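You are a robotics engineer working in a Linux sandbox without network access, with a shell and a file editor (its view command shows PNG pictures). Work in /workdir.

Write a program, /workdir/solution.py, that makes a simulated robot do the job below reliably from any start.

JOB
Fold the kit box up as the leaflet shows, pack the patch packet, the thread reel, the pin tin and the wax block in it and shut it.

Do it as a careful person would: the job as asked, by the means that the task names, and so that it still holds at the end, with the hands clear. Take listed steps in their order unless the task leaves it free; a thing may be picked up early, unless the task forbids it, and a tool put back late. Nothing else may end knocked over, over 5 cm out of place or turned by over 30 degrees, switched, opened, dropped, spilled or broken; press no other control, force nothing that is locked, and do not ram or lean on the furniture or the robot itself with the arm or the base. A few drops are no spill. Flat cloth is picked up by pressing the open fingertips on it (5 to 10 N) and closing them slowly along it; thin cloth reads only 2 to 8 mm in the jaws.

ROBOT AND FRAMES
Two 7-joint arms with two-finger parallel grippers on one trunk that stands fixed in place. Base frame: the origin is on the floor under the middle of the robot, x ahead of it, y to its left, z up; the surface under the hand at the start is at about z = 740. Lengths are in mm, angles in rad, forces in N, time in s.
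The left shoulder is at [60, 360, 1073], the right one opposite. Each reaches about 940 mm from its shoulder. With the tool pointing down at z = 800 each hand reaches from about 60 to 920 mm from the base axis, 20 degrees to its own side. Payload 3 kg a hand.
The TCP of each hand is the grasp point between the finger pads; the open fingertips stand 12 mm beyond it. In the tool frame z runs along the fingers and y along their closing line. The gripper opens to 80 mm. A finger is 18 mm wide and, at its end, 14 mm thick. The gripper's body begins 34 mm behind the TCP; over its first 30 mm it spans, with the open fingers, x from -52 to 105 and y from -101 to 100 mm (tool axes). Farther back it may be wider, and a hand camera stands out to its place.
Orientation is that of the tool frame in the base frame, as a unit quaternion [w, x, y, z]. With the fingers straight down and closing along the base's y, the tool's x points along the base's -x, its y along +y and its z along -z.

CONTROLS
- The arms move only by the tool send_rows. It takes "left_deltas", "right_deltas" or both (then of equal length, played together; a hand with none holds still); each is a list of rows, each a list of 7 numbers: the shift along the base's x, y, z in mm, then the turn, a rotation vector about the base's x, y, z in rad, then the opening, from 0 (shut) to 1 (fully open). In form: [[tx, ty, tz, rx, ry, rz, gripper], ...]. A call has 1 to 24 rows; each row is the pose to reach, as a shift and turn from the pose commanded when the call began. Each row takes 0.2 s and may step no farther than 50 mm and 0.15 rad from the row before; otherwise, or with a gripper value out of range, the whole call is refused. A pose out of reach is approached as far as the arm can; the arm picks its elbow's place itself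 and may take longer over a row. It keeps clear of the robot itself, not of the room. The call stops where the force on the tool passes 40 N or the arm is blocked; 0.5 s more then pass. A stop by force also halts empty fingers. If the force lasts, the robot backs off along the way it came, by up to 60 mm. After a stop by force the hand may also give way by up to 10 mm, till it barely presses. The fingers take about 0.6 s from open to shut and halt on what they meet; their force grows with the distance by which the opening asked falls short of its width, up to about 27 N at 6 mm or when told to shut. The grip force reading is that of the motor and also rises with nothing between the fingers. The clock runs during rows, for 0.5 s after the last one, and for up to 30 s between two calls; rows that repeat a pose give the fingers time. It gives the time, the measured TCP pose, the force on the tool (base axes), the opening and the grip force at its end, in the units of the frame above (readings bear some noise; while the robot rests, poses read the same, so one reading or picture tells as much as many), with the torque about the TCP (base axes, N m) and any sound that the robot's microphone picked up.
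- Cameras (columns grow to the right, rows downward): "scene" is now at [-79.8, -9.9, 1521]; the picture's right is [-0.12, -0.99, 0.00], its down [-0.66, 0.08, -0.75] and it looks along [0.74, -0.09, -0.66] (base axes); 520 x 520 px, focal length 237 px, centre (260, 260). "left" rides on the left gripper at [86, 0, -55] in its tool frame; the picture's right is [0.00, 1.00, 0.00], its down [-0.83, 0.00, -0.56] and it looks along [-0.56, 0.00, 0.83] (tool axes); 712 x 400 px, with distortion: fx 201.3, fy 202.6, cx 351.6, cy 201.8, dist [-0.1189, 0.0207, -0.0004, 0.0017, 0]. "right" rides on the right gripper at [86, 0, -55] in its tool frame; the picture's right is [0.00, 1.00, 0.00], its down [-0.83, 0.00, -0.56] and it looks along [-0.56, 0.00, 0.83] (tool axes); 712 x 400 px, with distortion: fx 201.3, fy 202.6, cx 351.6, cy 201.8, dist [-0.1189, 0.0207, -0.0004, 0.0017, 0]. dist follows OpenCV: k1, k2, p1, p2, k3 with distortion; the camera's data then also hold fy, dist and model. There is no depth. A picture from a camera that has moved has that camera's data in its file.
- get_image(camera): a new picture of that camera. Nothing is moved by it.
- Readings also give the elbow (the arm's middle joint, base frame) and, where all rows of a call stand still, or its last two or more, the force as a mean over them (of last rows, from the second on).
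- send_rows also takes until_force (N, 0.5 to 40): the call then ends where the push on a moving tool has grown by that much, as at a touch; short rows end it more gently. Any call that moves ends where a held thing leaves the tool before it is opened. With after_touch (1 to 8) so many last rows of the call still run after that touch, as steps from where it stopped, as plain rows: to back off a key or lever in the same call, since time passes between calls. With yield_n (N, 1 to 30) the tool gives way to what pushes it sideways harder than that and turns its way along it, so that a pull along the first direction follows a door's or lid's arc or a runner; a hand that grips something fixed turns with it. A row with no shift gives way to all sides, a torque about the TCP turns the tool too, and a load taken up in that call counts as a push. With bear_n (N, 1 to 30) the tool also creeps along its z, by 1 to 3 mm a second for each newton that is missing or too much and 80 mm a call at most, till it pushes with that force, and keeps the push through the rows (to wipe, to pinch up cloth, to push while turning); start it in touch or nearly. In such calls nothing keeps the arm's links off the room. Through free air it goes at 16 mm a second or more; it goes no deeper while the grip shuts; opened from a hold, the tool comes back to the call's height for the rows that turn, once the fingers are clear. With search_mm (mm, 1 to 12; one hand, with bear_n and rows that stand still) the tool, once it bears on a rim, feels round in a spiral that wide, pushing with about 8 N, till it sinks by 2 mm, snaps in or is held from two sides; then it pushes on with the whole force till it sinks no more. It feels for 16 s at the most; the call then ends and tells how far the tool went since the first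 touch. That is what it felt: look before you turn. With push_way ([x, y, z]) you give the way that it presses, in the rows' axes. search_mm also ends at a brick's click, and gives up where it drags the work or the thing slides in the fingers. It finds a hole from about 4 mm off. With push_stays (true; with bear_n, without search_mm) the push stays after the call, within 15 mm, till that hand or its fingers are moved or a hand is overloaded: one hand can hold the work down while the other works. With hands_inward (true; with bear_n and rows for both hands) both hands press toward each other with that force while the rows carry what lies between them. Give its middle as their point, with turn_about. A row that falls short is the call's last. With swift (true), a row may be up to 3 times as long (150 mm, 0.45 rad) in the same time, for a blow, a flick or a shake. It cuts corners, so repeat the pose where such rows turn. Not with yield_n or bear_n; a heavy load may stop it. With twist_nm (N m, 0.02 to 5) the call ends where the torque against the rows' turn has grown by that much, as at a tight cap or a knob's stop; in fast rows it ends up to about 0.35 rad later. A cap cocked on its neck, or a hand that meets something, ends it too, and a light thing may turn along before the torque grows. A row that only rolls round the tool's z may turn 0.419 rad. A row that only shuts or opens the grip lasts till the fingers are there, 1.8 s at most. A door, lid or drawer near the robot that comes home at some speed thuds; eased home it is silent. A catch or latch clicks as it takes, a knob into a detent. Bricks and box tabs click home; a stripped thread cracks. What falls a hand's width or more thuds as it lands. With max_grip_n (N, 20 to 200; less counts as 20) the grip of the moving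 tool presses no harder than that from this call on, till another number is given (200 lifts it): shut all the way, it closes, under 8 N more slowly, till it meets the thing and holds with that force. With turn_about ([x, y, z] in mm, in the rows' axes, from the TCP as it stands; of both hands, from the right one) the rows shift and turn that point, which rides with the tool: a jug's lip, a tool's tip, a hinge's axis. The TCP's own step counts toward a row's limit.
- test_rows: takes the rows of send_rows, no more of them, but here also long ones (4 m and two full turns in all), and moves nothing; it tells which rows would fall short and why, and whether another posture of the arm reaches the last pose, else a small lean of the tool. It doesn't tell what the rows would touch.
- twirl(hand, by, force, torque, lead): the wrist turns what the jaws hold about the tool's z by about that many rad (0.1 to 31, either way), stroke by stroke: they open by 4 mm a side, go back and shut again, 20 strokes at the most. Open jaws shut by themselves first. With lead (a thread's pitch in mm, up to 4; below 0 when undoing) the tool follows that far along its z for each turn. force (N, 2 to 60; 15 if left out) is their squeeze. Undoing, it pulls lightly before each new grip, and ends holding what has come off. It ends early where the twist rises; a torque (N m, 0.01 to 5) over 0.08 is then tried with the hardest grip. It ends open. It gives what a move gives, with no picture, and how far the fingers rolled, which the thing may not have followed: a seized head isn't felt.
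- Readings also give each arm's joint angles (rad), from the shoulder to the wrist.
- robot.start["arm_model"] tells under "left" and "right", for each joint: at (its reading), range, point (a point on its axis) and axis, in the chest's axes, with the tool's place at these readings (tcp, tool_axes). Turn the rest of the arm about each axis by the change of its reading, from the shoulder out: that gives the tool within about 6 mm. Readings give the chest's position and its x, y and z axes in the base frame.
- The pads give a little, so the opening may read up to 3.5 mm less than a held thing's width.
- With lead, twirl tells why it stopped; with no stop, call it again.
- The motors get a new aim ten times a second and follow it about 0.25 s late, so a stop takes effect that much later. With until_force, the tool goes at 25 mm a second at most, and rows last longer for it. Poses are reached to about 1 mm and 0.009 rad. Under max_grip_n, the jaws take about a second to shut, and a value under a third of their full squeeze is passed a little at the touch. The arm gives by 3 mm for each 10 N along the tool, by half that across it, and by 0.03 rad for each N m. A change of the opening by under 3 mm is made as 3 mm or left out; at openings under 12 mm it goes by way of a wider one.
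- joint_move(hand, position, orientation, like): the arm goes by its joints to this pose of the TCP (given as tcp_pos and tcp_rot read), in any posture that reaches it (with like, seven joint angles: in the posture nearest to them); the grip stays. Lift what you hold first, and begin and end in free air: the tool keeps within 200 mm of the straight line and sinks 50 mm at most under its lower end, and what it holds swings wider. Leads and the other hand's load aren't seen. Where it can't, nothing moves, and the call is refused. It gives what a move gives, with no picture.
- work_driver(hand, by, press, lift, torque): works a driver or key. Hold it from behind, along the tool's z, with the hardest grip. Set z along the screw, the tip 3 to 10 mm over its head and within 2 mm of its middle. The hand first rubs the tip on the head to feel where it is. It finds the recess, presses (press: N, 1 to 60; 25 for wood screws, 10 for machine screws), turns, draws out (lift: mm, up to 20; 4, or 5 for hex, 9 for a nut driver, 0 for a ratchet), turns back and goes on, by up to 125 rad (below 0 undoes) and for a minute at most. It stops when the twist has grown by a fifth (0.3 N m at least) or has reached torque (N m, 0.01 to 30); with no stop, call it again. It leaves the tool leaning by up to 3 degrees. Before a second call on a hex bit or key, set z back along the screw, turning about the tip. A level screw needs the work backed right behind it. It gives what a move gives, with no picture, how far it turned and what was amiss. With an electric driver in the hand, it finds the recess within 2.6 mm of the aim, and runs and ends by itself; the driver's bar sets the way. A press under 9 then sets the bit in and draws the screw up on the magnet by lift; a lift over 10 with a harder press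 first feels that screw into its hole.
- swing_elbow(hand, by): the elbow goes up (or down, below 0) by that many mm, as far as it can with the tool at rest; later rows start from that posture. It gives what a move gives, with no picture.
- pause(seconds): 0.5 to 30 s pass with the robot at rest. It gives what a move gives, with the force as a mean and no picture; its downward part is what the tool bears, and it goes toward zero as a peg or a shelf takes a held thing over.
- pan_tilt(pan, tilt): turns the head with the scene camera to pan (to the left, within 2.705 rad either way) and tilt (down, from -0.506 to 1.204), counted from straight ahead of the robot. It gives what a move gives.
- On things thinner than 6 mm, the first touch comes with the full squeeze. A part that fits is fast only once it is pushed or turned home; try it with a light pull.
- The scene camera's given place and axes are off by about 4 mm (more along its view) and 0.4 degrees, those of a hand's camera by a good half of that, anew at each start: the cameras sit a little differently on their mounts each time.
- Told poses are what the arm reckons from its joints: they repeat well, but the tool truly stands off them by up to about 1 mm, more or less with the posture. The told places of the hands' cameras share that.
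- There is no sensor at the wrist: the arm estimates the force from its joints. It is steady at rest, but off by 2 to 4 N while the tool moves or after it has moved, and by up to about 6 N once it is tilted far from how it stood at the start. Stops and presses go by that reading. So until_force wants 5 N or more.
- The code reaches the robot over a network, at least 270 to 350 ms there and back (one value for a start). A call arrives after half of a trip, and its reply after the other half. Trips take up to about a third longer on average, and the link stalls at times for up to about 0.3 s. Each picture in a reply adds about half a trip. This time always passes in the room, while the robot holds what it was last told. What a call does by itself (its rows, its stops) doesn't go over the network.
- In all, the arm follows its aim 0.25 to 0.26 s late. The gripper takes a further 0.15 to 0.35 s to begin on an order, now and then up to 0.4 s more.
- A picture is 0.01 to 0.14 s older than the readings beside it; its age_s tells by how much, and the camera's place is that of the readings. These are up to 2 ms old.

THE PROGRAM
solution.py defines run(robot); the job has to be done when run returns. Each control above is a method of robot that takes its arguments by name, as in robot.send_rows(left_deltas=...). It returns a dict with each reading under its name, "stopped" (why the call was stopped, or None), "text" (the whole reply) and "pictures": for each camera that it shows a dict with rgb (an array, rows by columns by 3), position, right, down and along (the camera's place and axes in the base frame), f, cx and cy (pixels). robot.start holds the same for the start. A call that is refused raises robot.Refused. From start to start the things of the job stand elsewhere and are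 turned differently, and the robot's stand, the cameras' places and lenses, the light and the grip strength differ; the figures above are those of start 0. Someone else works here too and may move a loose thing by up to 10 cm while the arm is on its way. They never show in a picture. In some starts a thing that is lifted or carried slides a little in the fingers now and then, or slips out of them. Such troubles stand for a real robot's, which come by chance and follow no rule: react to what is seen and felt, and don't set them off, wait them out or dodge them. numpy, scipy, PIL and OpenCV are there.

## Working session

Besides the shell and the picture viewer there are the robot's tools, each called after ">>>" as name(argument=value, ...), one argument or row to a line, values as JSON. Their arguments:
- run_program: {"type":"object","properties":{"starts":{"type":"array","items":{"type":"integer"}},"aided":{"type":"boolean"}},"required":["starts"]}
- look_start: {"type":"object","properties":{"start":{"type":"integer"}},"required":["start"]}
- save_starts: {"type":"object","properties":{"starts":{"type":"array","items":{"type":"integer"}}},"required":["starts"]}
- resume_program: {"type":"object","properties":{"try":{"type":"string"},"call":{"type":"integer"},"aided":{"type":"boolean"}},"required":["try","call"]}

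Start 0 reads:
t: 0.0
left_tcp_pos: [565.8, 195.4, 1000.7]
left_tcp_rot: [0.0, 0.0, 1.0, 0.0]
left_contact_force: [0.0, 0.0, 0.0]
left_torque: [0.0, 0.0, 0.0]
left_width: 80.0
left_grasp_force: 0.1
left_joint angles: [0.215, 0.037, 0.101, 2.217, -0.005, 0.888, 0.318]
left_elbow: [149.9, 332.0, 1385.9]
right_tcp_pos: [520.2, -243.2, 1025.7]
right_tcp_rot: [-0.001, 0.001, 1.0, 0.0]
right_contact_force: [0.0, 0.0, 0.0]
right_torque: [0.0, 0.0, 0.0]
right_width: 80.0
right_grasp_force: 0.1
right_joint angles: [0.148, -0.162, 0.098, 2.377, 0.021, 0.927, 0.234]
right_elbow: [89.1, -348.3, 1397.8]
chest position: [-0.1, 0.0, 1073.1]
chest axes: [[1.0, 0.0, 0.0], [0.0, 1.0, 0.0], [0.0, 0.0, 1.0]]
head pan, tilt: [-0.117, 0.728]
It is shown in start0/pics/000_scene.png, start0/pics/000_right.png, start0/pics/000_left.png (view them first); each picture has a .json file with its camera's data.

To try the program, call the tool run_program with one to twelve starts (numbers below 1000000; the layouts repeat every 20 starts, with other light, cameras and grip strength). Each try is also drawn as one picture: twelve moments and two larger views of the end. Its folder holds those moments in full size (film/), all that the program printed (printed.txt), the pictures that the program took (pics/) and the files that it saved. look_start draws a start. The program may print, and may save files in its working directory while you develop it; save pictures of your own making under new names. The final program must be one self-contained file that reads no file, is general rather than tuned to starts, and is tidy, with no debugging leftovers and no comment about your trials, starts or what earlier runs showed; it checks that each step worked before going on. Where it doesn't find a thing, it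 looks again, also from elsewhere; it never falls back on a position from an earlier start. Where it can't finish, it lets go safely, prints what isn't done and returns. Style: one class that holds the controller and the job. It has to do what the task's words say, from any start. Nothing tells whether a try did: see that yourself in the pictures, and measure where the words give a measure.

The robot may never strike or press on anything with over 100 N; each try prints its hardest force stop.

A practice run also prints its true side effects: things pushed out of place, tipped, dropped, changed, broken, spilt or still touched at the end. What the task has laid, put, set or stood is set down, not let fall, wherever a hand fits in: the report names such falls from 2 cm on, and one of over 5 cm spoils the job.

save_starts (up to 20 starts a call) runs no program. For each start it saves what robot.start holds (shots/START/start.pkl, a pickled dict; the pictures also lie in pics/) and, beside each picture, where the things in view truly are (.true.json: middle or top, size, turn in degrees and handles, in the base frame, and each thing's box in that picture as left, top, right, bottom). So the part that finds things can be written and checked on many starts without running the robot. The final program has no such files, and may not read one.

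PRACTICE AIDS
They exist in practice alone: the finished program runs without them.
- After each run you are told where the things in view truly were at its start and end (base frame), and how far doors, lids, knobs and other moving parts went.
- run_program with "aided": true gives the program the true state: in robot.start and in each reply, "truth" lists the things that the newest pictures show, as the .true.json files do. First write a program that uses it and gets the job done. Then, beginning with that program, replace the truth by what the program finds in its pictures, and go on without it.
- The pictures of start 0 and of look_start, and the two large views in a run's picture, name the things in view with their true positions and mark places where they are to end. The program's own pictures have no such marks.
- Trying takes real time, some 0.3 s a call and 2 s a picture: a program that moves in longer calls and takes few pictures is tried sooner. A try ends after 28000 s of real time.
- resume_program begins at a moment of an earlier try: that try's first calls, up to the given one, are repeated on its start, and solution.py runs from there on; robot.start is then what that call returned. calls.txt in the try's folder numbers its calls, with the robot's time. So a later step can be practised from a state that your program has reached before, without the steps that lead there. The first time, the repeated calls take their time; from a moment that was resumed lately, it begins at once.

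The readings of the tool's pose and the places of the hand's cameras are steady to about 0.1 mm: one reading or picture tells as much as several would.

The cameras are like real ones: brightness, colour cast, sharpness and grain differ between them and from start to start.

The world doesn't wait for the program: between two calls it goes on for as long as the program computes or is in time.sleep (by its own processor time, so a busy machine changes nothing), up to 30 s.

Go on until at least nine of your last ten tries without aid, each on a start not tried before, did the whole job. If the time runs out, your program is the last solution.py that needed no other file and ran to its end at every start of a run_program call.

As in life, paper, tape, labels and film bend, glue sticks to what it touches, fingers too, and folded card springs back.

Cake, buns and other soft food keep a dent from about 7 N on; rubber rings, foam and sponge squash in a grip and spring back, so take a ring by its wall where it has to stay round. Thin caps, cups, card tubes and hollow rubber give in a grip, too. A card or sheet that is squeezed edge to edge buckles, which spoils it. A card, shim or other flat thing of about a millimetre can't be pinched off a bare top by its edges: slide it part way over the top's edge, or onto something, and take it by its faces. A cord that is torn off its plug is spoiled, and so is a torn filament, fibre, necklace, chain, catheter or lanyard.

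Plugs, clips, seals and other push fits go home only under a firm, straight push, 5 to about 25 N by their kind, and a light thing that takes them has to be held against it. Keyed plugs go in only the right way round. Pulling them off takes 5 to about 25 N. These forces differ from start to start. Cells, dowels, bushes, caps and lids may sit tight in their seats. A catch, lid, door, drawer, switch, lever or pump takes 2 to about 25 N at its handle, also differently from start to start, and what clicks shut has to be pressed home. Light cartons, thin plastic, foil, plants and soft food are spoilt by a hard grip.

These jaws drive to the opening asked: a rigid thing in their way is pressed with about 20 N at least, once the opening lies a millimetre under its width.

```bash
cd /workdir; ls -laR . | head -50; cat start0/pics/*.json
```

```text
.:
total 16
drwxr-xr-x  4 agent agent 4096 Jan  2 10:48 .
drwxr-xr-x 22 root  root  4096 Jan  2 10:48 ..
drwxr-xr-x  2 agent agent 4096 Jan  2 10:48 pics
drwxr-xr-x  3 agent agent 4096 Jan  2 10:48 start0

./pics:
total 8
drwxr-xr-x 2 agent agent 4096 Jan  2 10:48 .
drwxr-xr-x 4 agent agent 4096 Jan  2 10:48 ..

./start0:
total 12
drwxr-xr-x 3 agent agent 4096 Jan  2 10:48 .
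drwxr-xr-x 4 agent agent 4096 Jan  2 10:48 ..
drwxr-xr-x 2 agent agent 4096 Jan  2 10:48 pics

./start0/pics:
total 1136
drwxr-xr-x 2 agent agent   4096 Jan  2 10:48 .
drwxr-xr-x 3 agent agent   4096 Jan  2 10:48 ..
-rw-r--r-- 1 agent agent    267 Jan  1  1970 000_left.json
-rw-r--r-- 1 agent agent 363819 Jan  1  1970 000_left.png
-rw-r--r-- 1 agent agent    274 Jan  1  1970 000_right.json
-rw-r--r-- 1 agent agent 442752 Jan  1  1970 000_right.png
-rw-r--r-- 1 agent agent    194 Jan  1  1970 000_scene.json
-rw-r--r-- 1 agent agent 327979 Jan  1  1970 000_scene.png
{"position": [480.6, 196.3, 1055.1], "right": [0.0003, 1.0, 0.0002], "down": [0.827, -0.0004, 0.5623], "along": [0.5623, 0.0, -0.827], "f": 201.3, "cx": 351.6, "cy": 201.8, "fy": 202.6, "dist": [-0.1189, 0.0207, -0.0004, 0.0017, 0], "model": "radial", "age_s": 0.044}{"position": [435.6, -241.6, 1079.7], "right": [0.0013, 1.0, 0.0004], "down": [0.8277, -0.0013, 0.5612], "along": [0.5612, -0.0004, -0.8277], "f": 201.3, "cx": 351.6, "cy": 201.8, "fy": 202.6, "dist": [-0.1189, 0.0207, -0.0004, 0.0017, 0], "model": "radial", "age_s": 0.034}{"position": [-79.8, -9.9, 1521.0], "right": [-0.1174, -0.9931, 0.0], "down": [-0.6602, 0.078, -0.747], "along": [0.7419, -0.0877, -0.6648], "f": 236.9, "cx": 260.0, "cy": 260.0, "age_s": 0.024}
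```

View /workdir/start0/pics/000_scene.png

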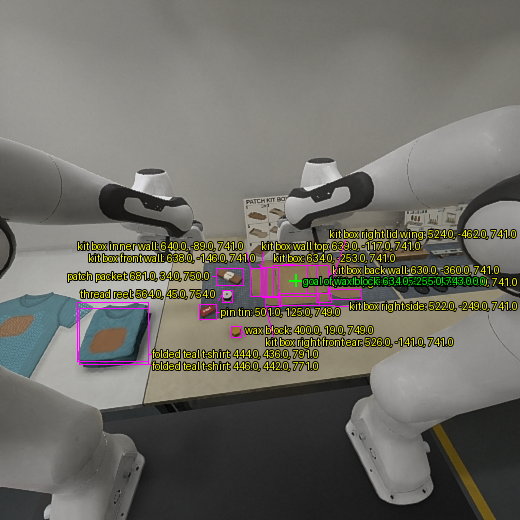

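View /workdir/start0/pics/000_right.png

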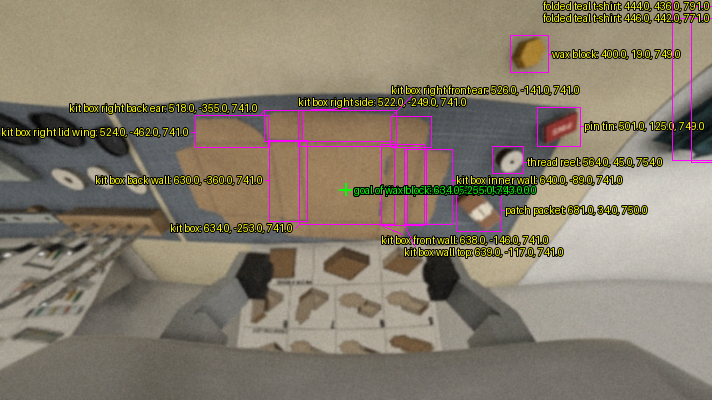

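View /workdir/start0/pics/000_left.png

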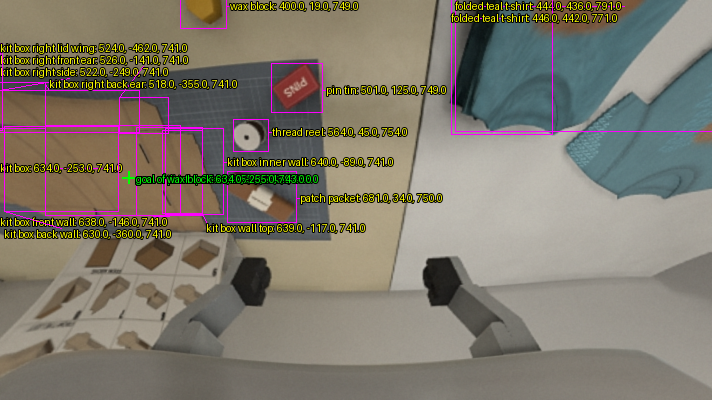

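>>> save_starts(
  starts=[0,1,2,3,4,5,6,7,8,9,10,11,12,13,14,15,16,17,18,19],
)

```text
shots/0: start.pkl, pics/000_scene.true.json, pics/000_right.true.json, pics/000_left.true.json
shots/1: start.pkl, pics/000_scene.true.json, pics/000_right.true.json, pics/000_left.true.json
shots/2: start.pkl, pics/000_scene.true.json, pics/000_right.true.json, pics/000_left.true.json
shots/3: start.pkl, pics/000_scene.true.json, pics/000_right.true.json, pics/000_left.true.json
shots/4: start.pkl, pics/000_scene.true.json, pics/000_right.true.json, pics/000_left.true.json
shots/5: start.pkl, pics/000_scene.true.json, pics/000_right.true.json, pics/000_left.true.json
shots/6: start.pkl, pics/000_scene.true.json, pics/000_right.true.json, pics/000_left.true.json
shots/7: start.pkl, pics/000_scene.true.json, pics/000_right.true.json, pics/000_left.true.json
shots/8: start.pkl, pics/000_scene.true.json, pics/000_right.true.json, pics/000_left.true.json
shots/9: start.pkl, pics/000_scene.true.json, pics/000_right.true.json, pics/000_left.true.json
shots/10: start.pkl, pics/000_scene.true.json, pics/000_right.true.json, pics/000_left.true.json
shots/11: start.pkl, pics/000_scene.true.json, pics/000_right.true.json, pics/000_left.true.json
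shots/12: start.pkl, pics/000_scene.true.json, pics/000_right.true.json, pics/000_left.true.json
shots/13: start.pkl, pics/000_scene.true.json, pics/000_right.true.json, pics/000_left.true.json
shots/14: start.pkl, pics/000_scene.true.json, pics/000_right.true.json, pics/000_left.true.json
shots/15: start.pkl, pics/000_scene.true.json, pics/000_right.true.json, pics/000_left.true.json
shots/16: start.pkl, pics/000_scene.true.json, pics/000_right.true.json, pics/000_left.true.json
shots/17: start.pkl, pics/000_scene.true.json, pics/000_right.true.json, pics/000_left.true.json
shots/18: start.pkl, pics/000_scene.true.json, pics/000_right.true.json, pics/000_left.true.json
shots/19: start.pkl, pics/000_scene.true.json, pics/000_right.true.json, pics/000_left.true.json
```

```bash
cd /workdir; ls -R shots/0; for c in scene right left; do echo $c; python3 -c "
import json
d=json.load(open('shots/0/pics/000_$c.true.json'))
print(type(d))
for x in (d if isinstance(d,list) else d.items()): print(x)
"; done; python3 -c "
import pickle
d=pickle.load(open('shots/0/start.pkl','rb'))
for k,v in d.items():
    if k!='pictures': print(k, v)
for k,v in d['pictures'].items(): print(k,{a:(b if a!='rgb' else b.shape) for a,b in v.items()})
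"; nproc; free -g; python3 -V; pip list 2>/dev/null
```

```text
shots/0:
pics
start.pkl

shots/0/pics:
000_left.json
000_left.png
000_left.true.json
000_right.json
000_right.png
000_right.true.json
000_scene.json
000_scene.png
000_scene.true.json
scene
<class 'dict'>
('time_s', 0.0)
('things', [{'name': 'kit box', 'centre': [634.0, -253.0, 741.0], 'size': [173.0, 163.0, 3.0], 'yaw': 178.0, 'tilt': 0, 'foot_top_z': [740.0, 743.0], 'box': [273, 265, 316, 296]}, {'name': 'patch packet', 'centre': [681.0, 34.0, 750.0], 'size': [125.0, 46.0, 20.0], 'yaw': -129.0, 'tilt': 0, 'foot_top_z': [740.0, 760.0], 'box': [216, 268, 243, 285]}, {'name': 'kit box inside', 'top': [634.0, -255.0, 743.0], 'size': [146.0, 126.0], 'yaw': 178.0}, {'name': 'thread reel', 'centre': [564.0, 45.0, 754.0], 'size': [40.0, 40.0, 28.0], 'yaw': -8.0, 'tilt': 0, 'foot_top_z': [740.0, 768.0], 'box': [222, 290, 232, 302]}, {'name': 'pin tin', 'centre': [501.0, 125.0, 749.0], 'size': [58.0, 36.0, 19.0], 'yaw': -60.0, 'tilt': 0, 'foot_top_z': [740.0, 759.0], 'box': [199, 304, 216, 319]}, {'name': 'wax block', 'centre': [400.0, 19.0, 749.0], 'size': [36.0, 42.0, 18.0], 'yaw': -99.0, 'tilt': 0, 'foot_top_z': [740.0, 758.0], 'box': [231, 326, 241, 337]}, {'name': 'kit box right side', 'centre': [522.0, -249.0, 741.0], 'moves': 'turns', 'axis': [0.04, 1.0, 0.0], 'pivot': [547.0, -250.0, 741.0], 'now': 0.0, 'shut_open': [90.0, 0.0], 'box': [279, 293, 319, 305]}, {'name': 'kit box right front ear', 'centre': [526.0, -141.0, 741.0], 'handles': [[531.0, -119.0, 741.0]], 'moves': 'turns', 'axis': [1.0, -0.04, 0.0], 'pivot': [524.0, -171.0, 741.0], 'now': -0.0, 'shut_open': [90.0, 0.0], 'box': [265, 296, 281, 306]}, {'name': 'kit box right back ear', 'centre': [518.0, -355.0, 741.0], 'handles': [[521.0, -378.0, 741.0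]], 'moves': 'turns', 'axis': [-1.0, 0.04, 0.0], 'pivot': [518.0, -327.0, 741.0], 'now': 0.0, 'shut_open': [90.0, 0.0], 'box': [316, 293, 331, 302]}, {'name': 'kit box front wall', 'centre': [638.0, -146.0, 741.0], 'moves': 'turns', 'axis': [1.0, -0.04, 0.0], 'pivot': [637.0, -172.0, 741.0], 'now': -0.0, 'shut_open': [90.0, 0.0], 'box': [262, 267, 278, 297]}, {'name': 'kit box back wall', 'centre': [630.0, -360.0, 741.0], 'moves': 'turns', 'axis': [-1.0, 0.04, 0.0], 'pivot': [631.0, -335.0, 741.0], 'now': -0.0, 'shut_open': [90.0, 0.0], 'box': [307, 265, 328, 293]}, {'name': 'kit box wall top', 'centre': [639.0, -117.0, 741.0], 'moves': 'turns', 'axis': [1.0, -0.04, 0.0], 'pivot': [639.0, -121.0, 741.0], 'now': -0.0, 'shut_open': [90.0, 0.0], 'box': [261, 268, 266, 296]}, {'name': 'folded teal t-shirt', 'centre': [444.0, 436.0, 791.0], 'size': [189.0, 229.0, 21.0], 'yaw': -90.0, 'tilt': 0, 'foot_top_z': [779.0, 804.0], 'box': [77, 302, 148, 361]}, {'name': 'kit box inner wall', 'centre': [640.0, -89.0, 741.0], 'handles': [[641.0, -72.0, 741.0]], 'moves': 'turns', 'axis': [1.0, -0.04, 0.0], 'pivot': [639.0, -114.0, 741.0], 'now': -0.0, 'shut_open': [90.0, 0.0], 'box': [250, 268, 265, 296]}, {'name': 'kit box right lid wing', 'centre': [524.0, -462.0, 741.0], 'handles': [[508.0, -473.0, 741.0]], 'moves': 'turns', 'axis': [0.04, 1.0, 0.0], 'pivot': [544.0, -459.0, 741.0], 'now': 0.0, 'shut_open': [90.0, 0.0], 'box': [329, 289, 361, 299]}, {'name': 'folded teal t-shirt', 'centre': [446.0, 442.0, 771.0], 'size': [189.0, 229.0, 21.0], 'yaw': -89.0, 'tilt': 0, 'foot_top_z': [758.0, 783.0], 'box': [79, 308, 148, 364]}])
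right
<class 'dict'>
('time_s', 0.0)
('things', [{'name': 'kit box', 'centre': [634.0, -253.0, 741.0], 'size': [173.0, 163.0, 3.0], 'yaw': 178.0, 'tilt': 0, 'foot_top_z': [740.0, 743.0], 'box': [299, 141, 394, 224]}, {'name': 'patch packet', 'centre': [681.0, 34.0, 750.0], 'size': [125.0, 46.0, 20.0], 'yaw': -129.0, 'tilt': 0, 'foot_top_z': [740.0, 760.0], 'box': [456, 187, 501, 231]}, {'name': 'kit box inside', 'top': [634.0, -255.0, 743.0], 'size': [146.0, 126.0], 'yaw': 178.0}, {'name': 'thread reel', 'centre': [564.0, 45.0, 754.0], 'size': [40.0, 40.0, 28.0], 'yaw': -8.0, 'tilt': 0, 'foot_top_z': [740.0, 768.0], 'box': [492, 146, 523, 173]}, {'name': 'pin tin', 'centre': [501.0, 125.0, 749.0], 'size': [58.0, 36.0, 19.0], 'yaw': -60.0, 'tilt': 0, 'foot_top_z': [740.0, 759.0], 'box': [537, 107, 580, 146]}, {'name': 'wax block', 'centre': [400.0, 19.0, 749.0], 'size': [36.0, 42.0, 18.0], 'yaw': -99.0, 'tilt': 0, 'foot_top_z': [740.0, 758.0], 'box': [510, 35, 548, 72]}, {'name': 'kit box right side', 'centre': [522.0, -249.0, 741.0], 'moves': 'turns', 'axis': [0.04, 1.0, 0.0], 'pivot': [547.0, -250.0, 741.0], 'now': 0.0, 'shut_open': [90.0, 0.0], 'box': [298, 110, 396, 146]}, {'name': 'kit box right front ear', 'centre': [526.0, -141.0, 741.0], 'handles': [[531.0, -119.0, 741.0]], 'moves': 'turns', 'axis': [1.0, -0.04, 0.0], 'pivot': [524.0, -171.0, 741.0], 'now': -0.0, 'shut_open': [90.0, 0.0], 'box': [391, 116, 431, 147]}, {'name': 'kit box right back ear', 'centre': [518.0, -355.0, 741.0], 'handles': [[521.0, -378.0, 741.0]], 'moves': 'turns', 'axis': [-1.0, 0.04, 0.0], 'pivot': [518.0, -327.0, 741.0], 'now': 0.0, 'shut_open': [90.0, 0.0], 'box': [264, 110, 302, 141]}, {'name': 'kit box front wall', 'centre': [638.0, -146.0, 741.0], 'moves': 'turns', 'axis': [1.0, -0.04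, 0.0], 'pivot': [637.0, -172.0, 741.0], 'now': -0.0, 'shut_open': [90.0, 0.0], 'box': [381, 144, 424, 225]}, {'name': 'kit box back wall', 'centre': [630.0, -360.0, 741.0], 'moves': 'turns', 'axis': [-1.0, 0.04, 0.0], 'pivot': [631.0, -335.0, 741.0], 'now': -0.0, 'shut_open': [90.0, 0.0], 'box': [269, 140, 307, 221]}, {'name': 'kit box wall top', 'centre': [639.0, -117.0, 741.0], 'moves': 'turns', 'axis': [1.0, -0.04, 0.0], 'pivot': [639.0, -121.0, 741.0], 'now': -0.0, 'shut_open': [90.0, 0.0], 'box': [404, 149, 426, 224]}, {'name': 'folded teal t-shirt', 'centre': [444.0, 436.0, 791.0], 'size': [189.0, 229.0, 21.0], 'yaw': -90.0, 'tilt': 0, 'foot_top_z': [779.0, 804.0], 'box': [691, -722, 2656, 162]}, {'name': 'kit box inner wall', 'centre': [640.0, -89.0, 741.0], 'handles': [[641.0, -72.0, 741.0]], 'moves': 'turns', 'axis': [1.0, -0.04, 0.0], 'pivot': [639.0, -114.0, 741.0], 'now': -0.0, 'shut_open': [90.0, 0.0], 'box': [407, 149, 452, 224]}, {'name': 'kit box right lid wing', 'centre': [524.0, -462.0, 741.0], 'handles': [[508.0, -473.0, 741.0]], 'moves': 'turns', 'axis': [0.04, 1.0, 0.0], 'pivot': [544.0, -459.0, 741.0], 'now': 0.0, 'shut_open': [90.0, 0.0], 'box': [195, 115, 268, 147]}, {'name': 'folded teal t-shirt', 'centre': [446.0, 442.0, 771.0], 'size': [189.0, 229.0, 21.0], 'yaw': -89.0, 'tilt': 0, 'foot_top_z': [758.0, 783.0], 'box': [672, -449, 1919, 160]}])
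left
<class 'dict'>
('time_s', 0.0)
('things', [{'name': 'kit box', 'centre': [634.0, -253.0, 741.0], 'size': [173.0, 163.0, 3.0], 'yaw': 178.0, 'tilt': 0, 'foot_top_z': [740.0, 743.0], 'box': [45, 125, 180, 215]}, {'name': 'patch packet', 'centre': [681.0, 34.0, 750.0], 'size': [125.0, 46.0, 20.0], 'yaw': -129.0, 'tilt': 0, 'foot_top_z': [740.0, 760.0], 'box': [227, 171, 296, 222]}, {'name': 'kit box inside', 'top': [634.0, -255.0, 743.0], 'size': [146.0, 126.0], 'yaw': 178.0}, {'name': 'thread reel', 'centre': [564.0, 45.0, 754.0], 'size': [40.0, 40.0, 28.0], 'yaw': -8.0, 'tilt': 0, 'foot_top_z': [740.0, 768.0], 'box': [233, 119, 268, 151]}, {'name': 'pin tin', 'centre': [501.0, 125.0, 749.0], 'size': [58.0, 36.0, 19.0], 'yaw': -60.0, 'tilt': 0, 'foot_top_z': [740.0, 759.0], 'box': [271, 63, 322, 112]}, {'name': 'wax block', 'centre': [400.0, 19.0, 749.0], 'size': [36.0, 42.0, 18.0], 'yaw': -99.0, 'tilt': 0, 'foot_top_z': [740.0, 758.0], 'box': [180, -24, 226, 28]}, {'name': 'kit box right side', 'centre': [522.0, -249.0, 741.0], 'moves': 'turns', 'axis': [0.04, 1.0, 0.0], 'pivot': [547.0, -250.0, 741.0], 'now': 0.0, 'shut_open': [90.0, 0.0], 'box': [-1, 90, 139, 132]}, {'name': 'kit box right front ear', 'centre': [526.0, -141.0, 741.0], 'handles': [[531.0, -119.0, 741.0]], 'moves': 'turns', 'axis': [1.0, -0.04, 0.0], 'pivot': [524.0, -171.0, 741.0], 'now': -0.0, 'shut_open': [90.0, 0.0], 'box': [119, 97, 168, 133]}, {'name': 'kit box right back ear', 'centre': [518.0, -355.0, 741.0], 'handles': [[521.0, -378.0, 741.0]], 'moves': 'turns', 'axis': [-1.0, 0.04, 0.0], 'pivot': [518.0, -327.0, 741.0], 'now': 0.0, 'shut_open': [90.0, 0.0], 'box': [-62, 82, 45, 128]}, {'name': 'kit box front wall', 'centre': [638.0, -146.0, 741.0], 'moves': 'turns', 'axis': [1.0, -0.04, 0.0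], 'pivot': [637.0, -172.0, 741.0], 'now': -0.0, 'shut_open': [90.0, 0.0], 'box': [136, 127, 202, 215]}, {'name': 'kit box back wall', 'centre': [630.0, -360.0, 741.0], 'moves': 'turns', 'axis': [-1.0, 0.04, 0.0], 'pivot': [631.0, -335.0, 741.0], 'now': -0.0, 'shut_open': [90.0, 0.0], 'box': [4, 126, 118, 211]}, {'name': 'kit box wall top', 'centre': [639.0, -117.0, 741.0], 'moves': 'turns', 'axis': [1.0, -0.04, 0.0], 'pivot': [639.0, -121.0, 741.0], 'now': -0.0, 'shut_open': [90.0, 0.0], 'box': [162, 130, 202, 213]}, {'name': 'folded teal t-shirt', 'centre': [444.0, 436.0, 791.0], 'size': [189.0, 229.0, 21.0], 'yaw': -90.0, 'tilt': 0, 'foot_top_z': [779.0, 804.0], 'box': [455, -467, 1174, 131]}, {'name': 'kit box inner wall', 'centre': [640.0, -89.0, 741.0], 'handles': [[641.0, -72.0, 741.0]], 'moves': 'turns', 'axis': [1.0, -0.04, 0.0], 'pivot': [639.0, -114.0, 741.0], 'now': -0.0, 'shut_open': [90.0, 0.0], 'box': [165, 128, 223, 214]}, {'name': 'kit box right lid wing', 'centre': [524.0, -462.0, 741.0], 'handles': [[508.0, -473.0, 741.0]], 'moves': 'turns', 'axis': [0.04, 1.0, 0.0], 'pivot': [544.0, -459.0, 741.0], 'now': 0.0, 'shut_open': [90.0, 0.0], 'box': [-346, 43, 2, 130]}, {'name': 'folded teal t-shirt', 'centre': [446.0, 442.0, 771.0], 'size': [189.0, 229.0, 21.0], 'yaw': -89.0, 'tilt': 0, 'foot_top_z': [758.0, 783.0], 'box': [451, -139, 552, 134]}])
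stopped None
text t: 0.0
left_tcp_pos: [565.8, 195.4, 1000.7]
left_tcp_rot: [0.0, 0.0, 1.0, 0.0]
left_contact_force: [0.0, 0.0, 0.0]
left_torque: [0.0, 0.0, 0.0]
left_width: 80.0
left_grasp_force: 0.1
left_joint angles: [0.215, 0.037, 0.101, 2.217, -0.005, 0.888, 0.318]
left_elbow: [149.9, 332.0, 1385.9]
right_tcp_pos: [520.2, -243.2, 1025.7]
right_tcp_rot: [-0.001, 0.001, 1.0, 0.0]
right_contact_force: [0.0, 0.0, 0.0]
right_torque: [0.0, 0.0, 0.0]
right_width: 80.0
right_grasp_force: 0.1
right_joint angles: [0.148, -0.162, 0.098, 2.377, 0.021, 0.927, 0.234]
right_elbow: [89.1, -348.3, 1397.8]
chest position: [-0.1, 0.0, 1073.1]
chest axes: [[1.0, 0.0, 0.0], [0.0, 1.0, 0.0], [0.0, 0.0, 1.0]]
head pan, tilt: [-0.117, 0.728]
t 0.0
left_tcp_pos [565.8, 195.4, 1000.7]
left_tcp_rot [0.0, 0.0, 1.0, 0.0]
left_contact_force [0.0, 0.0, 0.0]
left_torque [0.0, 0.0, 0.0]
left_width 80.0
left_grasp_force 0.1
left_joint angles [0.215, 0.037, 0.101, 2.217, -0.005, 0.888, 0.318]
left_elbow [149.9, 332.0, 1385.9]
right_tcp_pos [520.2, -243.2, 1025.7]
right_tcp_rot [-0.001, 0.001, 1.0, 0.0]
right_contact_force [0.0, 0.0, 0.0]
right_torque [0.0, 0.0, 0.0]
right_width 80.0
right_grasp_force 0.1
right_joint angles [0.148, -0.162, 0.098, 2.377, 0.021, 0.927, 0.234]
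right_elbow [89.1, -348.3, 1397.8]
chest position [-0.1, 0.0, 1073.1]
chest axes [[1.0, 0.0, 0.0], [0.0, 1.0, 0.0], [0.0, 0.0, 1.0]]
head pan, tilt [-0.117, 0.728]
arm_model {'left': {'at': [0.21398, 0.0363, 0.1014, 2.21692, -0.00489, 0.8889, 0.318], 'range': [[-2.86234, 2.86234], [-1.72788, 1.72788], [-2.86234, 2.86234], [0.10472, 3.03687], [-2.86234, 2.86234], [-0.57596, 3.12414], [-3.64774, 2.07694]], 'point': [[60.0, 360.0, 0.0], [60.0, 360.0, 0.0], [71.2, 357.6, 315.8], [149.6, 332.0, 312.8], [482.2, 222.8, 134.7], [482.2, 222.8, 134.7], [565.8, 195.3, 27.7]], 'axis': [[0.0, 0.0, -1.0], [0.2123, 0.9772, 0.0], [-0.0355, 0.0077, -0.9993], [0.31, 0.9507, -0.0037], [-0.7372, 0.2428, 0.6306], [0.313, 0.9498, 0.0002], [0.0003, -0.0003, 1.0]], 'slides': [False, False, False, False, False, False, False], 'tcp': [565.7, 195.4, -72.3], 'tool_axes': [[-1.0, 0.0003, 0.0003], [0.0003, 1.0, 0.0003], [-0.0003, 0.0003, -1.0]]}, 'right': {'at': [0.148, -0.16197, 0.09826, 2.37801, 0.02077, 0.9266, 0.2337], 'range': [[-2.86234, 2.86234], [-1.72788, 1.72788], [-2.86234, 2.86234], [0.10472, 3.03687], [-2.86234, 2.86234], [-0.57596, 3.12414], [-3.64774, 2.07694]], 'point': [[60.0, -360.0, 0.0], [60.0, -360.0, 0.0], [9.6, -367.5, 311.9], [88.6, -347.6, 325.1], [434.8, -263.7, 159.8], [434.8, -263.7, 159.8], [520.3, -243.4, 52.7]], 'axis': [[0.0, 0.0, 1.0], [-0.1474, 0.9891, 0.0], [-0.1595, -0.0238, 0.9869], [-0.2425, 0.97, -0.0158], [0.777, 0.1844, -0.6019], [-0.2303, 0.9731, 0.0008], [-0.0019, 0.0004, -1.0]], 'slides': [False, False, False, False, False, False, False], 'tcp': [520.1, -243.3, -47.3], 'tool_axes': [[-1.0, 0.0012, 0.0019], [0.0012, 1.0, 0.0004], [-0.0019, 0.0004, -1.0]]}}
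scene {'position': array([ -79.8,   -9.9, 1521. ]), 'right': array([-0.1174, -0.9931,  0.    ]), 'down': array([-0.6602,  0.078 , -0.747 ]), 'along': array([ 0.7419, -0.0877, -0.6648]), 'f': 236.9, 'cx': 260.0, 'cy': 260.0, 'age_s': 0.024, 'rgb': (520, 520, 3)}
right {'position': array([ 435.6, -241.6, 1079.7]), 'right': array([1.3e-03, 1.0e+00, 4.0e-04]), 'down': array([ 0.8277, -0.0013,  0.5612]), 'along': array([ 5.612e-01, -4.000e-04, -8.277e-01]), 'f': 201.3, 'cx': 351.6, 'cy': 201.8, 'fy': 202.6, 'dist': array([-0.1189,  0.0207, -0.0004,  0.0017,  0.    ]), 'model': 'radial', 'age_s': 0.034, 'rgb': (400, 712, 3)}
left {'position': array([ 480.6,  196.3, 1055.1]), 'right': array([3.e-04, 1.e+00, 2.e-04]), 'down': array([ 8.270e-01, -4.000e-04,  5.623e-01]), 'along': array([ 0.5623,  0.    , -0.827 ]), 'f': 201.3, 'cx': 351.6, 'cy': 201.8, 'fy': 202.6, 'dist': array([-0.1189,  0.0207, -0.0004,  0.0017,  0.    ]), 'model': 'radial', 'age_s': 0.044, 'rgb': (400, 712, 3)}
2
               total        used        free      shared  buff/cache   available
Mem:               3           0           3           0           0           3
Swap:              0           0           0
Python 3.13.15
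```

```bash
cd /workdir; cat > tab.py <<'E'
import json,glob
for s in range(20):
    T={}
    for c in ('scene','left','right'):
        for t in json.load(open(f'shots/{s}/pics/000_{c}.true.json'))['things']:
            T[t['name']]=t
    print('==',s)
    for n,t in T.items():
        if 'moves' in t: continue
        print('   ',n,t.get('centre',t.get('top')),t.get('size'),t.get('yaw'))
    print('    parts:',[n[8:] for n,t in T.items() if 'moves' in t])
E
python3 tab.py; python3 -c "
import cv2,scipy,numpy,PIL;print(cv2.__version__,scipy.__version__,numpy.__version__)
try:
    import matplotlib; print('mpl')
except Exception as e: print(e)
try:
    import mujoco; print('mj')
except Exception as e: print(e)
"
```

```text
== 0
    kit box [634.0, -253.0, 741.0] [173.0, 163.0, 3.0] 178.0
    patch packet [681.0, 34.0, 750.0] [125.0, 46.0, 20.0] -129.0
    kit box inside [634.0, -255.0, 743.0] [146.0, 126.0] 178.0
    thread reel [564.0, 45.0, 754.0] [40.0, 40.0, 28.0] -8.0
    pin tin [501.0, 125.0, 749.0] [58.0, 36.0, 19.0] -60.0
    wax block [400.0, 19.0, 749.0] [36.0, 42.0, 18.0] -99.0
    folded teal t-shirt [446.0, 442.0, 771.0] [189.0, 229.0, 21.0] -89.0
    parts: ['right side', 'right front ear', 'right back ear', 'front wall', 'back wall', 'wall top', 'inner wall', 'right lid wing']
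== 1
    kit box [678.0, -190.0, 741.0] [173.0, 163.0, 3.0] 176.0
    patch packet [643.0, 196.0, 750.0] [125.0, 46.0, 20.0] -51.0
    kit box inside [678.0, -192.0, 743.0] [146.0, 126.0] 176.0
    thread reel [534.0, -10.0, 754.0] [40.0, 40.0, 28.0] -151.0
    pin tin [650.0, 69.0, 749.0] [58.0, 36.0, 19.0] -70.0
    wax block [408.0, 36.0, 749.0] [36.0, 42.0, 18.0] 68.0
    parts: ['right back ear', 'right side', 'back wall', 'right lid wing', 'right front ear', 'lid', 'front wall', 'left back ear', 'wall top', 'left side']
== 2
    kit box [539.0, -228.0, 741.0] [173.0, 163.0, 3.0] 69.0
    patch packet [884.0, 69.0, 750.0] [125.0, 46.0, 20.0] -38.0
    kit box inside [537.0, -227.0, 743.0] [146.0, 126.0] 69.0
    thread reel [736.0, 159.0, 754.0] [40.0, 40.0, 28.0] -106.0
    pin tin [732.0, -21.0, 749.0] [58.0, 36.0, 19.0] 77.0
    wax block [655.0, 180.0, 749.0] [36.0, 42.0, 18.0] 19.0
    folded teal t-shirt [544.0, 436.0, 791.0] [189.0, 229.0, 21.0] -90.0
    parts: ['front wall', 'wall top', 'inner wall', 'left front ear', 'right front ear', 'left side', 'right side', 'back wall', 'left back ear']
== 3
    kit box [643.0, -188.0, 741.0] [173.0, 163.0, 3.0] 155.0
    patch packet [726.0, 141.0, 750.0] [125.0, 46.0, 20.0] -122.0
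    kit box inside [643.0, -190.0, 743.0] [146.0, 126.0] 155.0
    thread reel [441.0, 36.0, 754.0] [40.0, 40.0, 28.0] 9.0
    pin tin [842.0, 64.0, 749.0] [58.0, 36.0, 19.0] 102.0
    wax block [631.0, 133.0, 749.0] [36.0, 42.0, 18.0] -120.0
    parts: ['back wall', 'right back ear', 'lid', 'right lid wing', 'right side', 'left back ear', 'left lid wing', 'left side', 'lid flap', 'front wall']
== 4
    kit box [578.0, -199.0, 741.0] [173.0, 163.0, 3.0] -168.0
    patch packet [548.0, 143.0, 750.0] [125.0, 46.0, 20.0] 126.0
    kit box inside [578.0, -200.0, 743.0] [146.0, 126.0] -168.0
    thread reel [423.0, 37.0, 754.0] [40.0, 40.0, 28.0] -85.0
    pin tin [803.0, 70.0, 749.0] [58.0, 36.0, 19.0] 112.0
    wax block [667.0, 85.0, 749.0] [36.0, 42.0, 18.0] 106.0
    parts: ['right side', 'right front ear', 'front wall', 'right back ear', 'back wall', 'wall top', 'inner wall', 'left side', 'left front ear', 'left back ear']
== 5
    kit box [634.0, -109.0, 741.0] [173.0, 163.0, 3.0] -174.0
    patch packet [697.0, 225.0, 750.0] [125.0, 46.0, 20.0] -1.0
    kit box inside [634.0, -110.0, 743.0] [146.0, 126.0] -174.0
    thread reel [542.0, 154.0, 754.0] [40.0, 40.0, 28.0] 151.0
    pin tin [869.0, 196.0, 749.0] [58.0, 36.0, 19.0] 60.0
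    wax block [788.0, 310.0, 749.0] [36.0, 42.0, 18.0] 27.0
    folded teal t-shirt [484.0, 586.0, 750.0] [189.0, 229.0, 21.0] -91.0
    parts: ['right side', 'right front ear', 'right back ear', 'front wall', 'back wall', 'wall top', 'inner wall']
== 6
    kit box [559.0, -195.0, 741.0] [173.0, 163.0, 3.0] -180.0
    patch packet [662.0, 205.0, 750.0] [125.0, 46.0, 20.0] 136.0
    kit box inside [559.0, -197.0, 743.0] [146.0, 126.0] -180.0
    thread reel [769.0, 146.0, 754.0] [40.0, 40.0, 28.0] 178.0
    pin tin [583.0, 79.0, 749.0] [58.0, 36.0, 19.0] 34.0
    wax block [483.0, 57.0, 749.0] [36.0, 42.0, 18.0] 143.0
    folded teal t-shirt [446.0, 442.0, 771.0] [189.0, 229.0, 21.0] -89.0
    parts: ['inner wall', 'back wall', 'wall top', 'right side', 'right back ear', 'left side', 'left back ear', 'right front ear']
== 7
    kit box [437.0, -201.0, 741.0] [173.0, 163.0, 3.0] -179.0
    patch packet [705.0, 141.0, 750.0] [125.0, 46.0, 20.0] 144.0
    kit box inside [437.0, -203.0, 743.0] [146.0, 126.0] -179.0
    thread reel [605.0, 13.0, 754.0] [40.0, 40.0, 28.0] -72.0
    pin tin [690.0, 5.0, 749.0] [58.0, 36.0, 19.0] -85.0
    wax block [612.0, 253.0, 749.0] [36.0, 42.0, 18.0] -32.0
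    folded teal t-shirt [434.0, 436.0, 750.0] [189.0, 229.0, 21.0] -91.0
    parts: ['left side', 'left front ear', 'front wall', 'wall top', 'inner wall', 'left back ear', 'back wall']
== 8
    kit box [527.0, -164.0, 741.0] [173.0, 163.0, 3.0] 87.0
    patch packet [744.0, -2.0, 750.0] [125.0, 46.0, 20.0] -5.0
    kit box inside [525.0, -164.0, 743.0] [146.0, 126.0] 87.0
    thread reel [619.0, 37.0, 754.0] [40.0, 40.0, 28.0] 60.0
    pin tin [532.0, 30.0, 749.0] [58.0, 36.0, 19.0] -78.0
    wax block [634.0, 106.0, 749.0] [36.0, 42.0, 18.0] -67.0
    box leaflet [873.0, -335.0, 873.0] [420.0, 193.0, 265.0] -89.0
    parts: ['left side', 'left front ear', 'left back ear', 'front wall', 'wall top', 'inner wall', 'back wall', 'right front ear', 'left lid wing']
== 9
    kit box [620.0, -66.0, 741.0] [173.0, 163.0, 3.0] -175.0
    patch packet [753.0, 273.0, 750.0] [125.0, 46.0, 20.0] 155.0
    kit box inside [620.0, -68.0, 743.0] [146.0, 126.0] -175.0
    thread reel [530.0, 175.0, 754.0] [40.0, 40.0, 28.0] -63.0
    pin tin [560.0, 326.0, 749.0] [58.0, 36.0, 19.0] 4.0
    wax block [673.0, 410.0, 749.0] [36.0, 42.0, 18.0] -42.0
    folded teal t-shirt [496.0, 642.0, 771.0] [189.0, 229.0, 21.0] -89.0
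    parts: ['right side', 'right front ear', 'right back ear', 'inner wall', 'front wall', 'wall top', 'back wall', 'right lid wing']
== 10
    kit box [600.0, -53.0, 741.0] [173.0, 163.0, 3.0] 161.0
    patch packet [672.0, 293.0, 750.0] [125.0, 46.0, 20.0] 21.0
    kit box inside [599.0, -55.0, 743.0] [146.0, 126.0] 161.0
    thread reel [442.0, 164.0, 754.0] [40.0, 40.0, 28.0] -60.0
    pin tin [540.0, 354.0, 749.0] [58.0, 36.0, 19.0] -16.0
    wax block [595.0, 202.0, 749.0] [36.0, 42.0, 18.0] -26.0
    box leaflet [894.0, -45.0, 873.0] [420.0, 193.0, 265.0] -88.0
    parts: ['left back ear', 'back wall', 'left lid wing', 'left side', 'lid', 'right front ear', 'right back ear', 'right lid wing', 'left front ear']
== 11
    kit box [587.0, -146.0, 741.0] [173.0, 163.0, 3.0] -157.0
    patch packet [818.0, 261.0, 750.0] [125.0, 46.0, 20.0] -39.0
    kit box inside [587.0, -148.0, 743.0] [146.0, 126.0] -157.0
    thread reel [658.0, 316.0, 754.0] [40.0, 40.0, 28.0] -10.0
    pin tin [732.0, 123.0, 749.0] [58.0, 36.0, 19.0] 31.0
    wax block [702.0, 197.0, 749.0] [36.0, 42.0, 18.0] -52.0
    parts: ['back wall', 'left back ear', 'left side', 'lid', 'left lid wing', 'right back ear', 'right side', 'front wall', 'left front ear', 'right lid wing']
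== 12
    kit box [591.0, -235.0, 741.0] [173.0, 163.0, 3.0] 127.0
    patch packet [759.0, 102.0, 750.0] [125.0, 46.0, 20.0] -50.0
    kit box inside [590.0, -236.0, 743.0] [146.0, 126.0] 127.0
    thread reel [444.0, -36.0, 754.0] [40.0, 40.0, 28.0] -137.0
    pin tin [644.0, 123.0, 749.0] [58.0, 36.0, 19.0] -84.0
    wax block [505.0, 79.0, 749.0] [36.0, 42.0, 18.0] 90.0
    parts: ['back wall', 'right side', 'front wall', 'left side', 'right back ear', 'wall top', 'right front ear', 'left back ear', 'left front ear', 'inner wall']
== 13
    kit box [569.0, -270.0, 741.0] [173.0, 163.0, 3.0] 146.0
    patch packet [766.0, 135.0, 750.0] [125.0, 46.0, 20.0] 143.0
    kit box inside [568.0, -271.0, 743.0] [146.0, 126.0] 146.0
    thread reel [684.0, 18.0, 754.0] [40.0, 40.0, 28.0] -34.0
    pin tin [578.0, 71.0, 749.0] [58.0, 36.0, 19.0] -53.0
    wax block [604.0, -14.0, 749.0] [36.0, 42.0, 18.0] 155.0
    folded teal t-shirt [446.0, 442.0, 771.0] [189.0, 229.0, 21.0] -89.0
    parts: ['right side', 'right back ear', 'back wall', 'right front ear', 'front wall', 'wall top', 'left side', 'right lid wing']
== 14
    kit box [567.0, -225.0, 741.0] [173.0, 163.0, 3.0] 155.0
    patch packet [696.0, 59.0, 750.0] [125.0, 46.0, 20.0] 134.0
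    kit box inside [566.0, -227.0, 743.0] [146.0, 126.0] 155.0
    thread reel [755.0, 203.0, 754.0] [40.0, 40.0, 28.0] -113.0
    pin tin [515.0, 112.0, 749.0] [58.0, 36.0, 19.0] 87.0
    wax block [763.0, -80.0, 749.0] [36.0, 42.0, 18.0] 91.0
    parts: ['inner wall', 'back wall', 'left side', 'left back ear', 'wall top', 'right side', 'right front ear', 'right back ear', 'front wall', 'lid']
== 15
    kit box [553.0, -28.0, 741.0] [173.0, 163.0, 3.0] -156.0
    patch packet [810.0, 256.0, 750.0] [125.0, 46.0, 20.0] 88.0
    kit box inside [554.0, -30.0, 743.0] [146.0, 126.0] -156.0
    thread reel [479.0, 226.0, 754.0] [40.0, 40.0, 28.0] 116.0
    pin tin [660.0, 358.0, 749.0] [58.0, 36.0, 19.0] 83.0
    wax block [676.0, 179.0, 749.0] [36.0, 42.0, 18.0] 19.0
    folded teal t-shirt [434.0, 586.0, 750.0] [189.0, 229.0, 21.0] -91.0
    parts: ['right side', 'right back ear', 'right front ear', 'back wall', 'front wall', 'wall top', 'inner wall']
== 16
    kit box [520.0, -172.0, 741.0] [173.0, 163.0, 3.0] -146.0
    patch packet [400.0, 95.0, 750.0] [125.0, 46.0, 20.0] 79.0
    kit box inside [521.0, -174.0, 743.0] [146.0, 126.0] -146.0
    thread reel [778.0, 104.0, 754.0] [40.0, 40.0, 28.0] 102.0
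    pin tin [535.0, 119.0, 749.0] [58.0, 36.0, 19.0] -164.0
    wax block [520.0, 212.0, 749.0] [36.0, 42.0, 18.0] -26.0
    folded teal t-shirt [444.0, 436.0, 791.0] [189.0, 229.0, 21.0] -90.0
    parts: ['back wall', 'left back ear', 'right back ear', 'lid', 'left side', 'right side', 'left lid wing', 'right lid wing', 'front wall']
== 17
    kit box [606.0, -115.0, 741.0] [173.0, 163.0, 3.0] 161.0
    patch packet [770.0, 181.0, 750.0] [125.0, 46.0, 20.0] -88.0
    kit box inside [605.0, -117.0, 743.0] [146.0, 126.0] 161.0
    thread reel [635.0, 187.0, 754.0] [40.0, 40.0, 28.0] -86.0
    pin tin [842.0, -86.0, 749.0] [58.0, 36.0, 19.0] 161.0
    wax block [687.0, 106.0, 749.0] [36.0, 42.0, 18.0] 50.0
    folded teal t-shirt [534.0, 436.0, 750.0] [189.0, 229.0, 21.0] -91.0
    parts: ['left back ear', 'left side', 'back wall', 'left lid wing', 'lid', 'left front ear', 'front wall']
== 18
    kit box [564.0, -88.0, 741.0] [173.0, 163.0, 3.0] 155.0
    patch packet [692.0, 237.0, 750.0] [125.0, 46.0, 20.0] -77.0
    kit box inside [563.0, -89.0, 743.0] [146.0, 126.0] 155.0
    thread reel [412.0, 159.0, 754.0] [40.0, 40.0, 28.0] -73.0
    pin tin [814.0, 211.0, 749.0] [58.0, 36.0, 19.0] -23.0
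    wax block [604.0, 294.0, 749.0] [36.0, 42.0, 18.0] 95.0
    parts: ['back wall', 'right side', 'right back ear', 'left side', 'front wall', 'left back ear', 'right front ear', 'lid', 'right lid wing', 'wall top']
== 19
    kit box [547.0, -131.0, 741.0] [173.0, 163.0, 3.0] 154.0
    patch packet [705.0, 174.0, 750.0] [125.0, 46.0, 20.0] 154.0
    kit box inside [546.0, -133.0, 743.0] [146.0, 126.0] 154.0
    thread reel [688.0, 60.0, 754.0] [40.0, 40.0, 28.0] -122.0
    pin tin [580.0, 129.0, 749.0] [58.0, 36.0, 19.0] 110.0
    wax block [430.0, 77.0, 749.0] [36.0, 42.0, 18.0] 99.0
    folded teal t-shirt [444.0, 436.0, 791.0] [189.0, 229.0, 21.0] -90.0
    parts: ['left back ear', 'back wall', 'left side', 'left lid wing', 'lid', 'right back ear', 'right lid wing', 'left front ear', 'right side']
4.12.0 1.16.1 2.3.5
No module named 'matplotlib'
mj
```

```bash
cd /workdir; mkdir -p v; python3 -c "
import cv2,numpy as np,pickle
ims=[]
for s in range(20):
    d=pickle.load(open(f'shots/{s}/start.pkl','rb'))
    im=d['pictures']['scene']['rgb'][170:390,90:490,::-1].copy()
    cv2.putText(im,str(s),(5,20),0,0.7,(0,0,255),2)
    ims.append(im)
cv2.imwrite('v/all.png',np.vstack([np.hstack(ims[i*4:i*4+4]) for i in range(5)]))
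d=pickle.load(open(f'shots/0/start.pkl','rb'))
cv2.imwrite('v/r0.png',cv2.resize(d['pictures']['right']['rgb'][:,:,::-1],None,fx=2.2,fy=2.2,interpolation=cv2.INTER_CUBIC))
"
```

```text
(no output)
```

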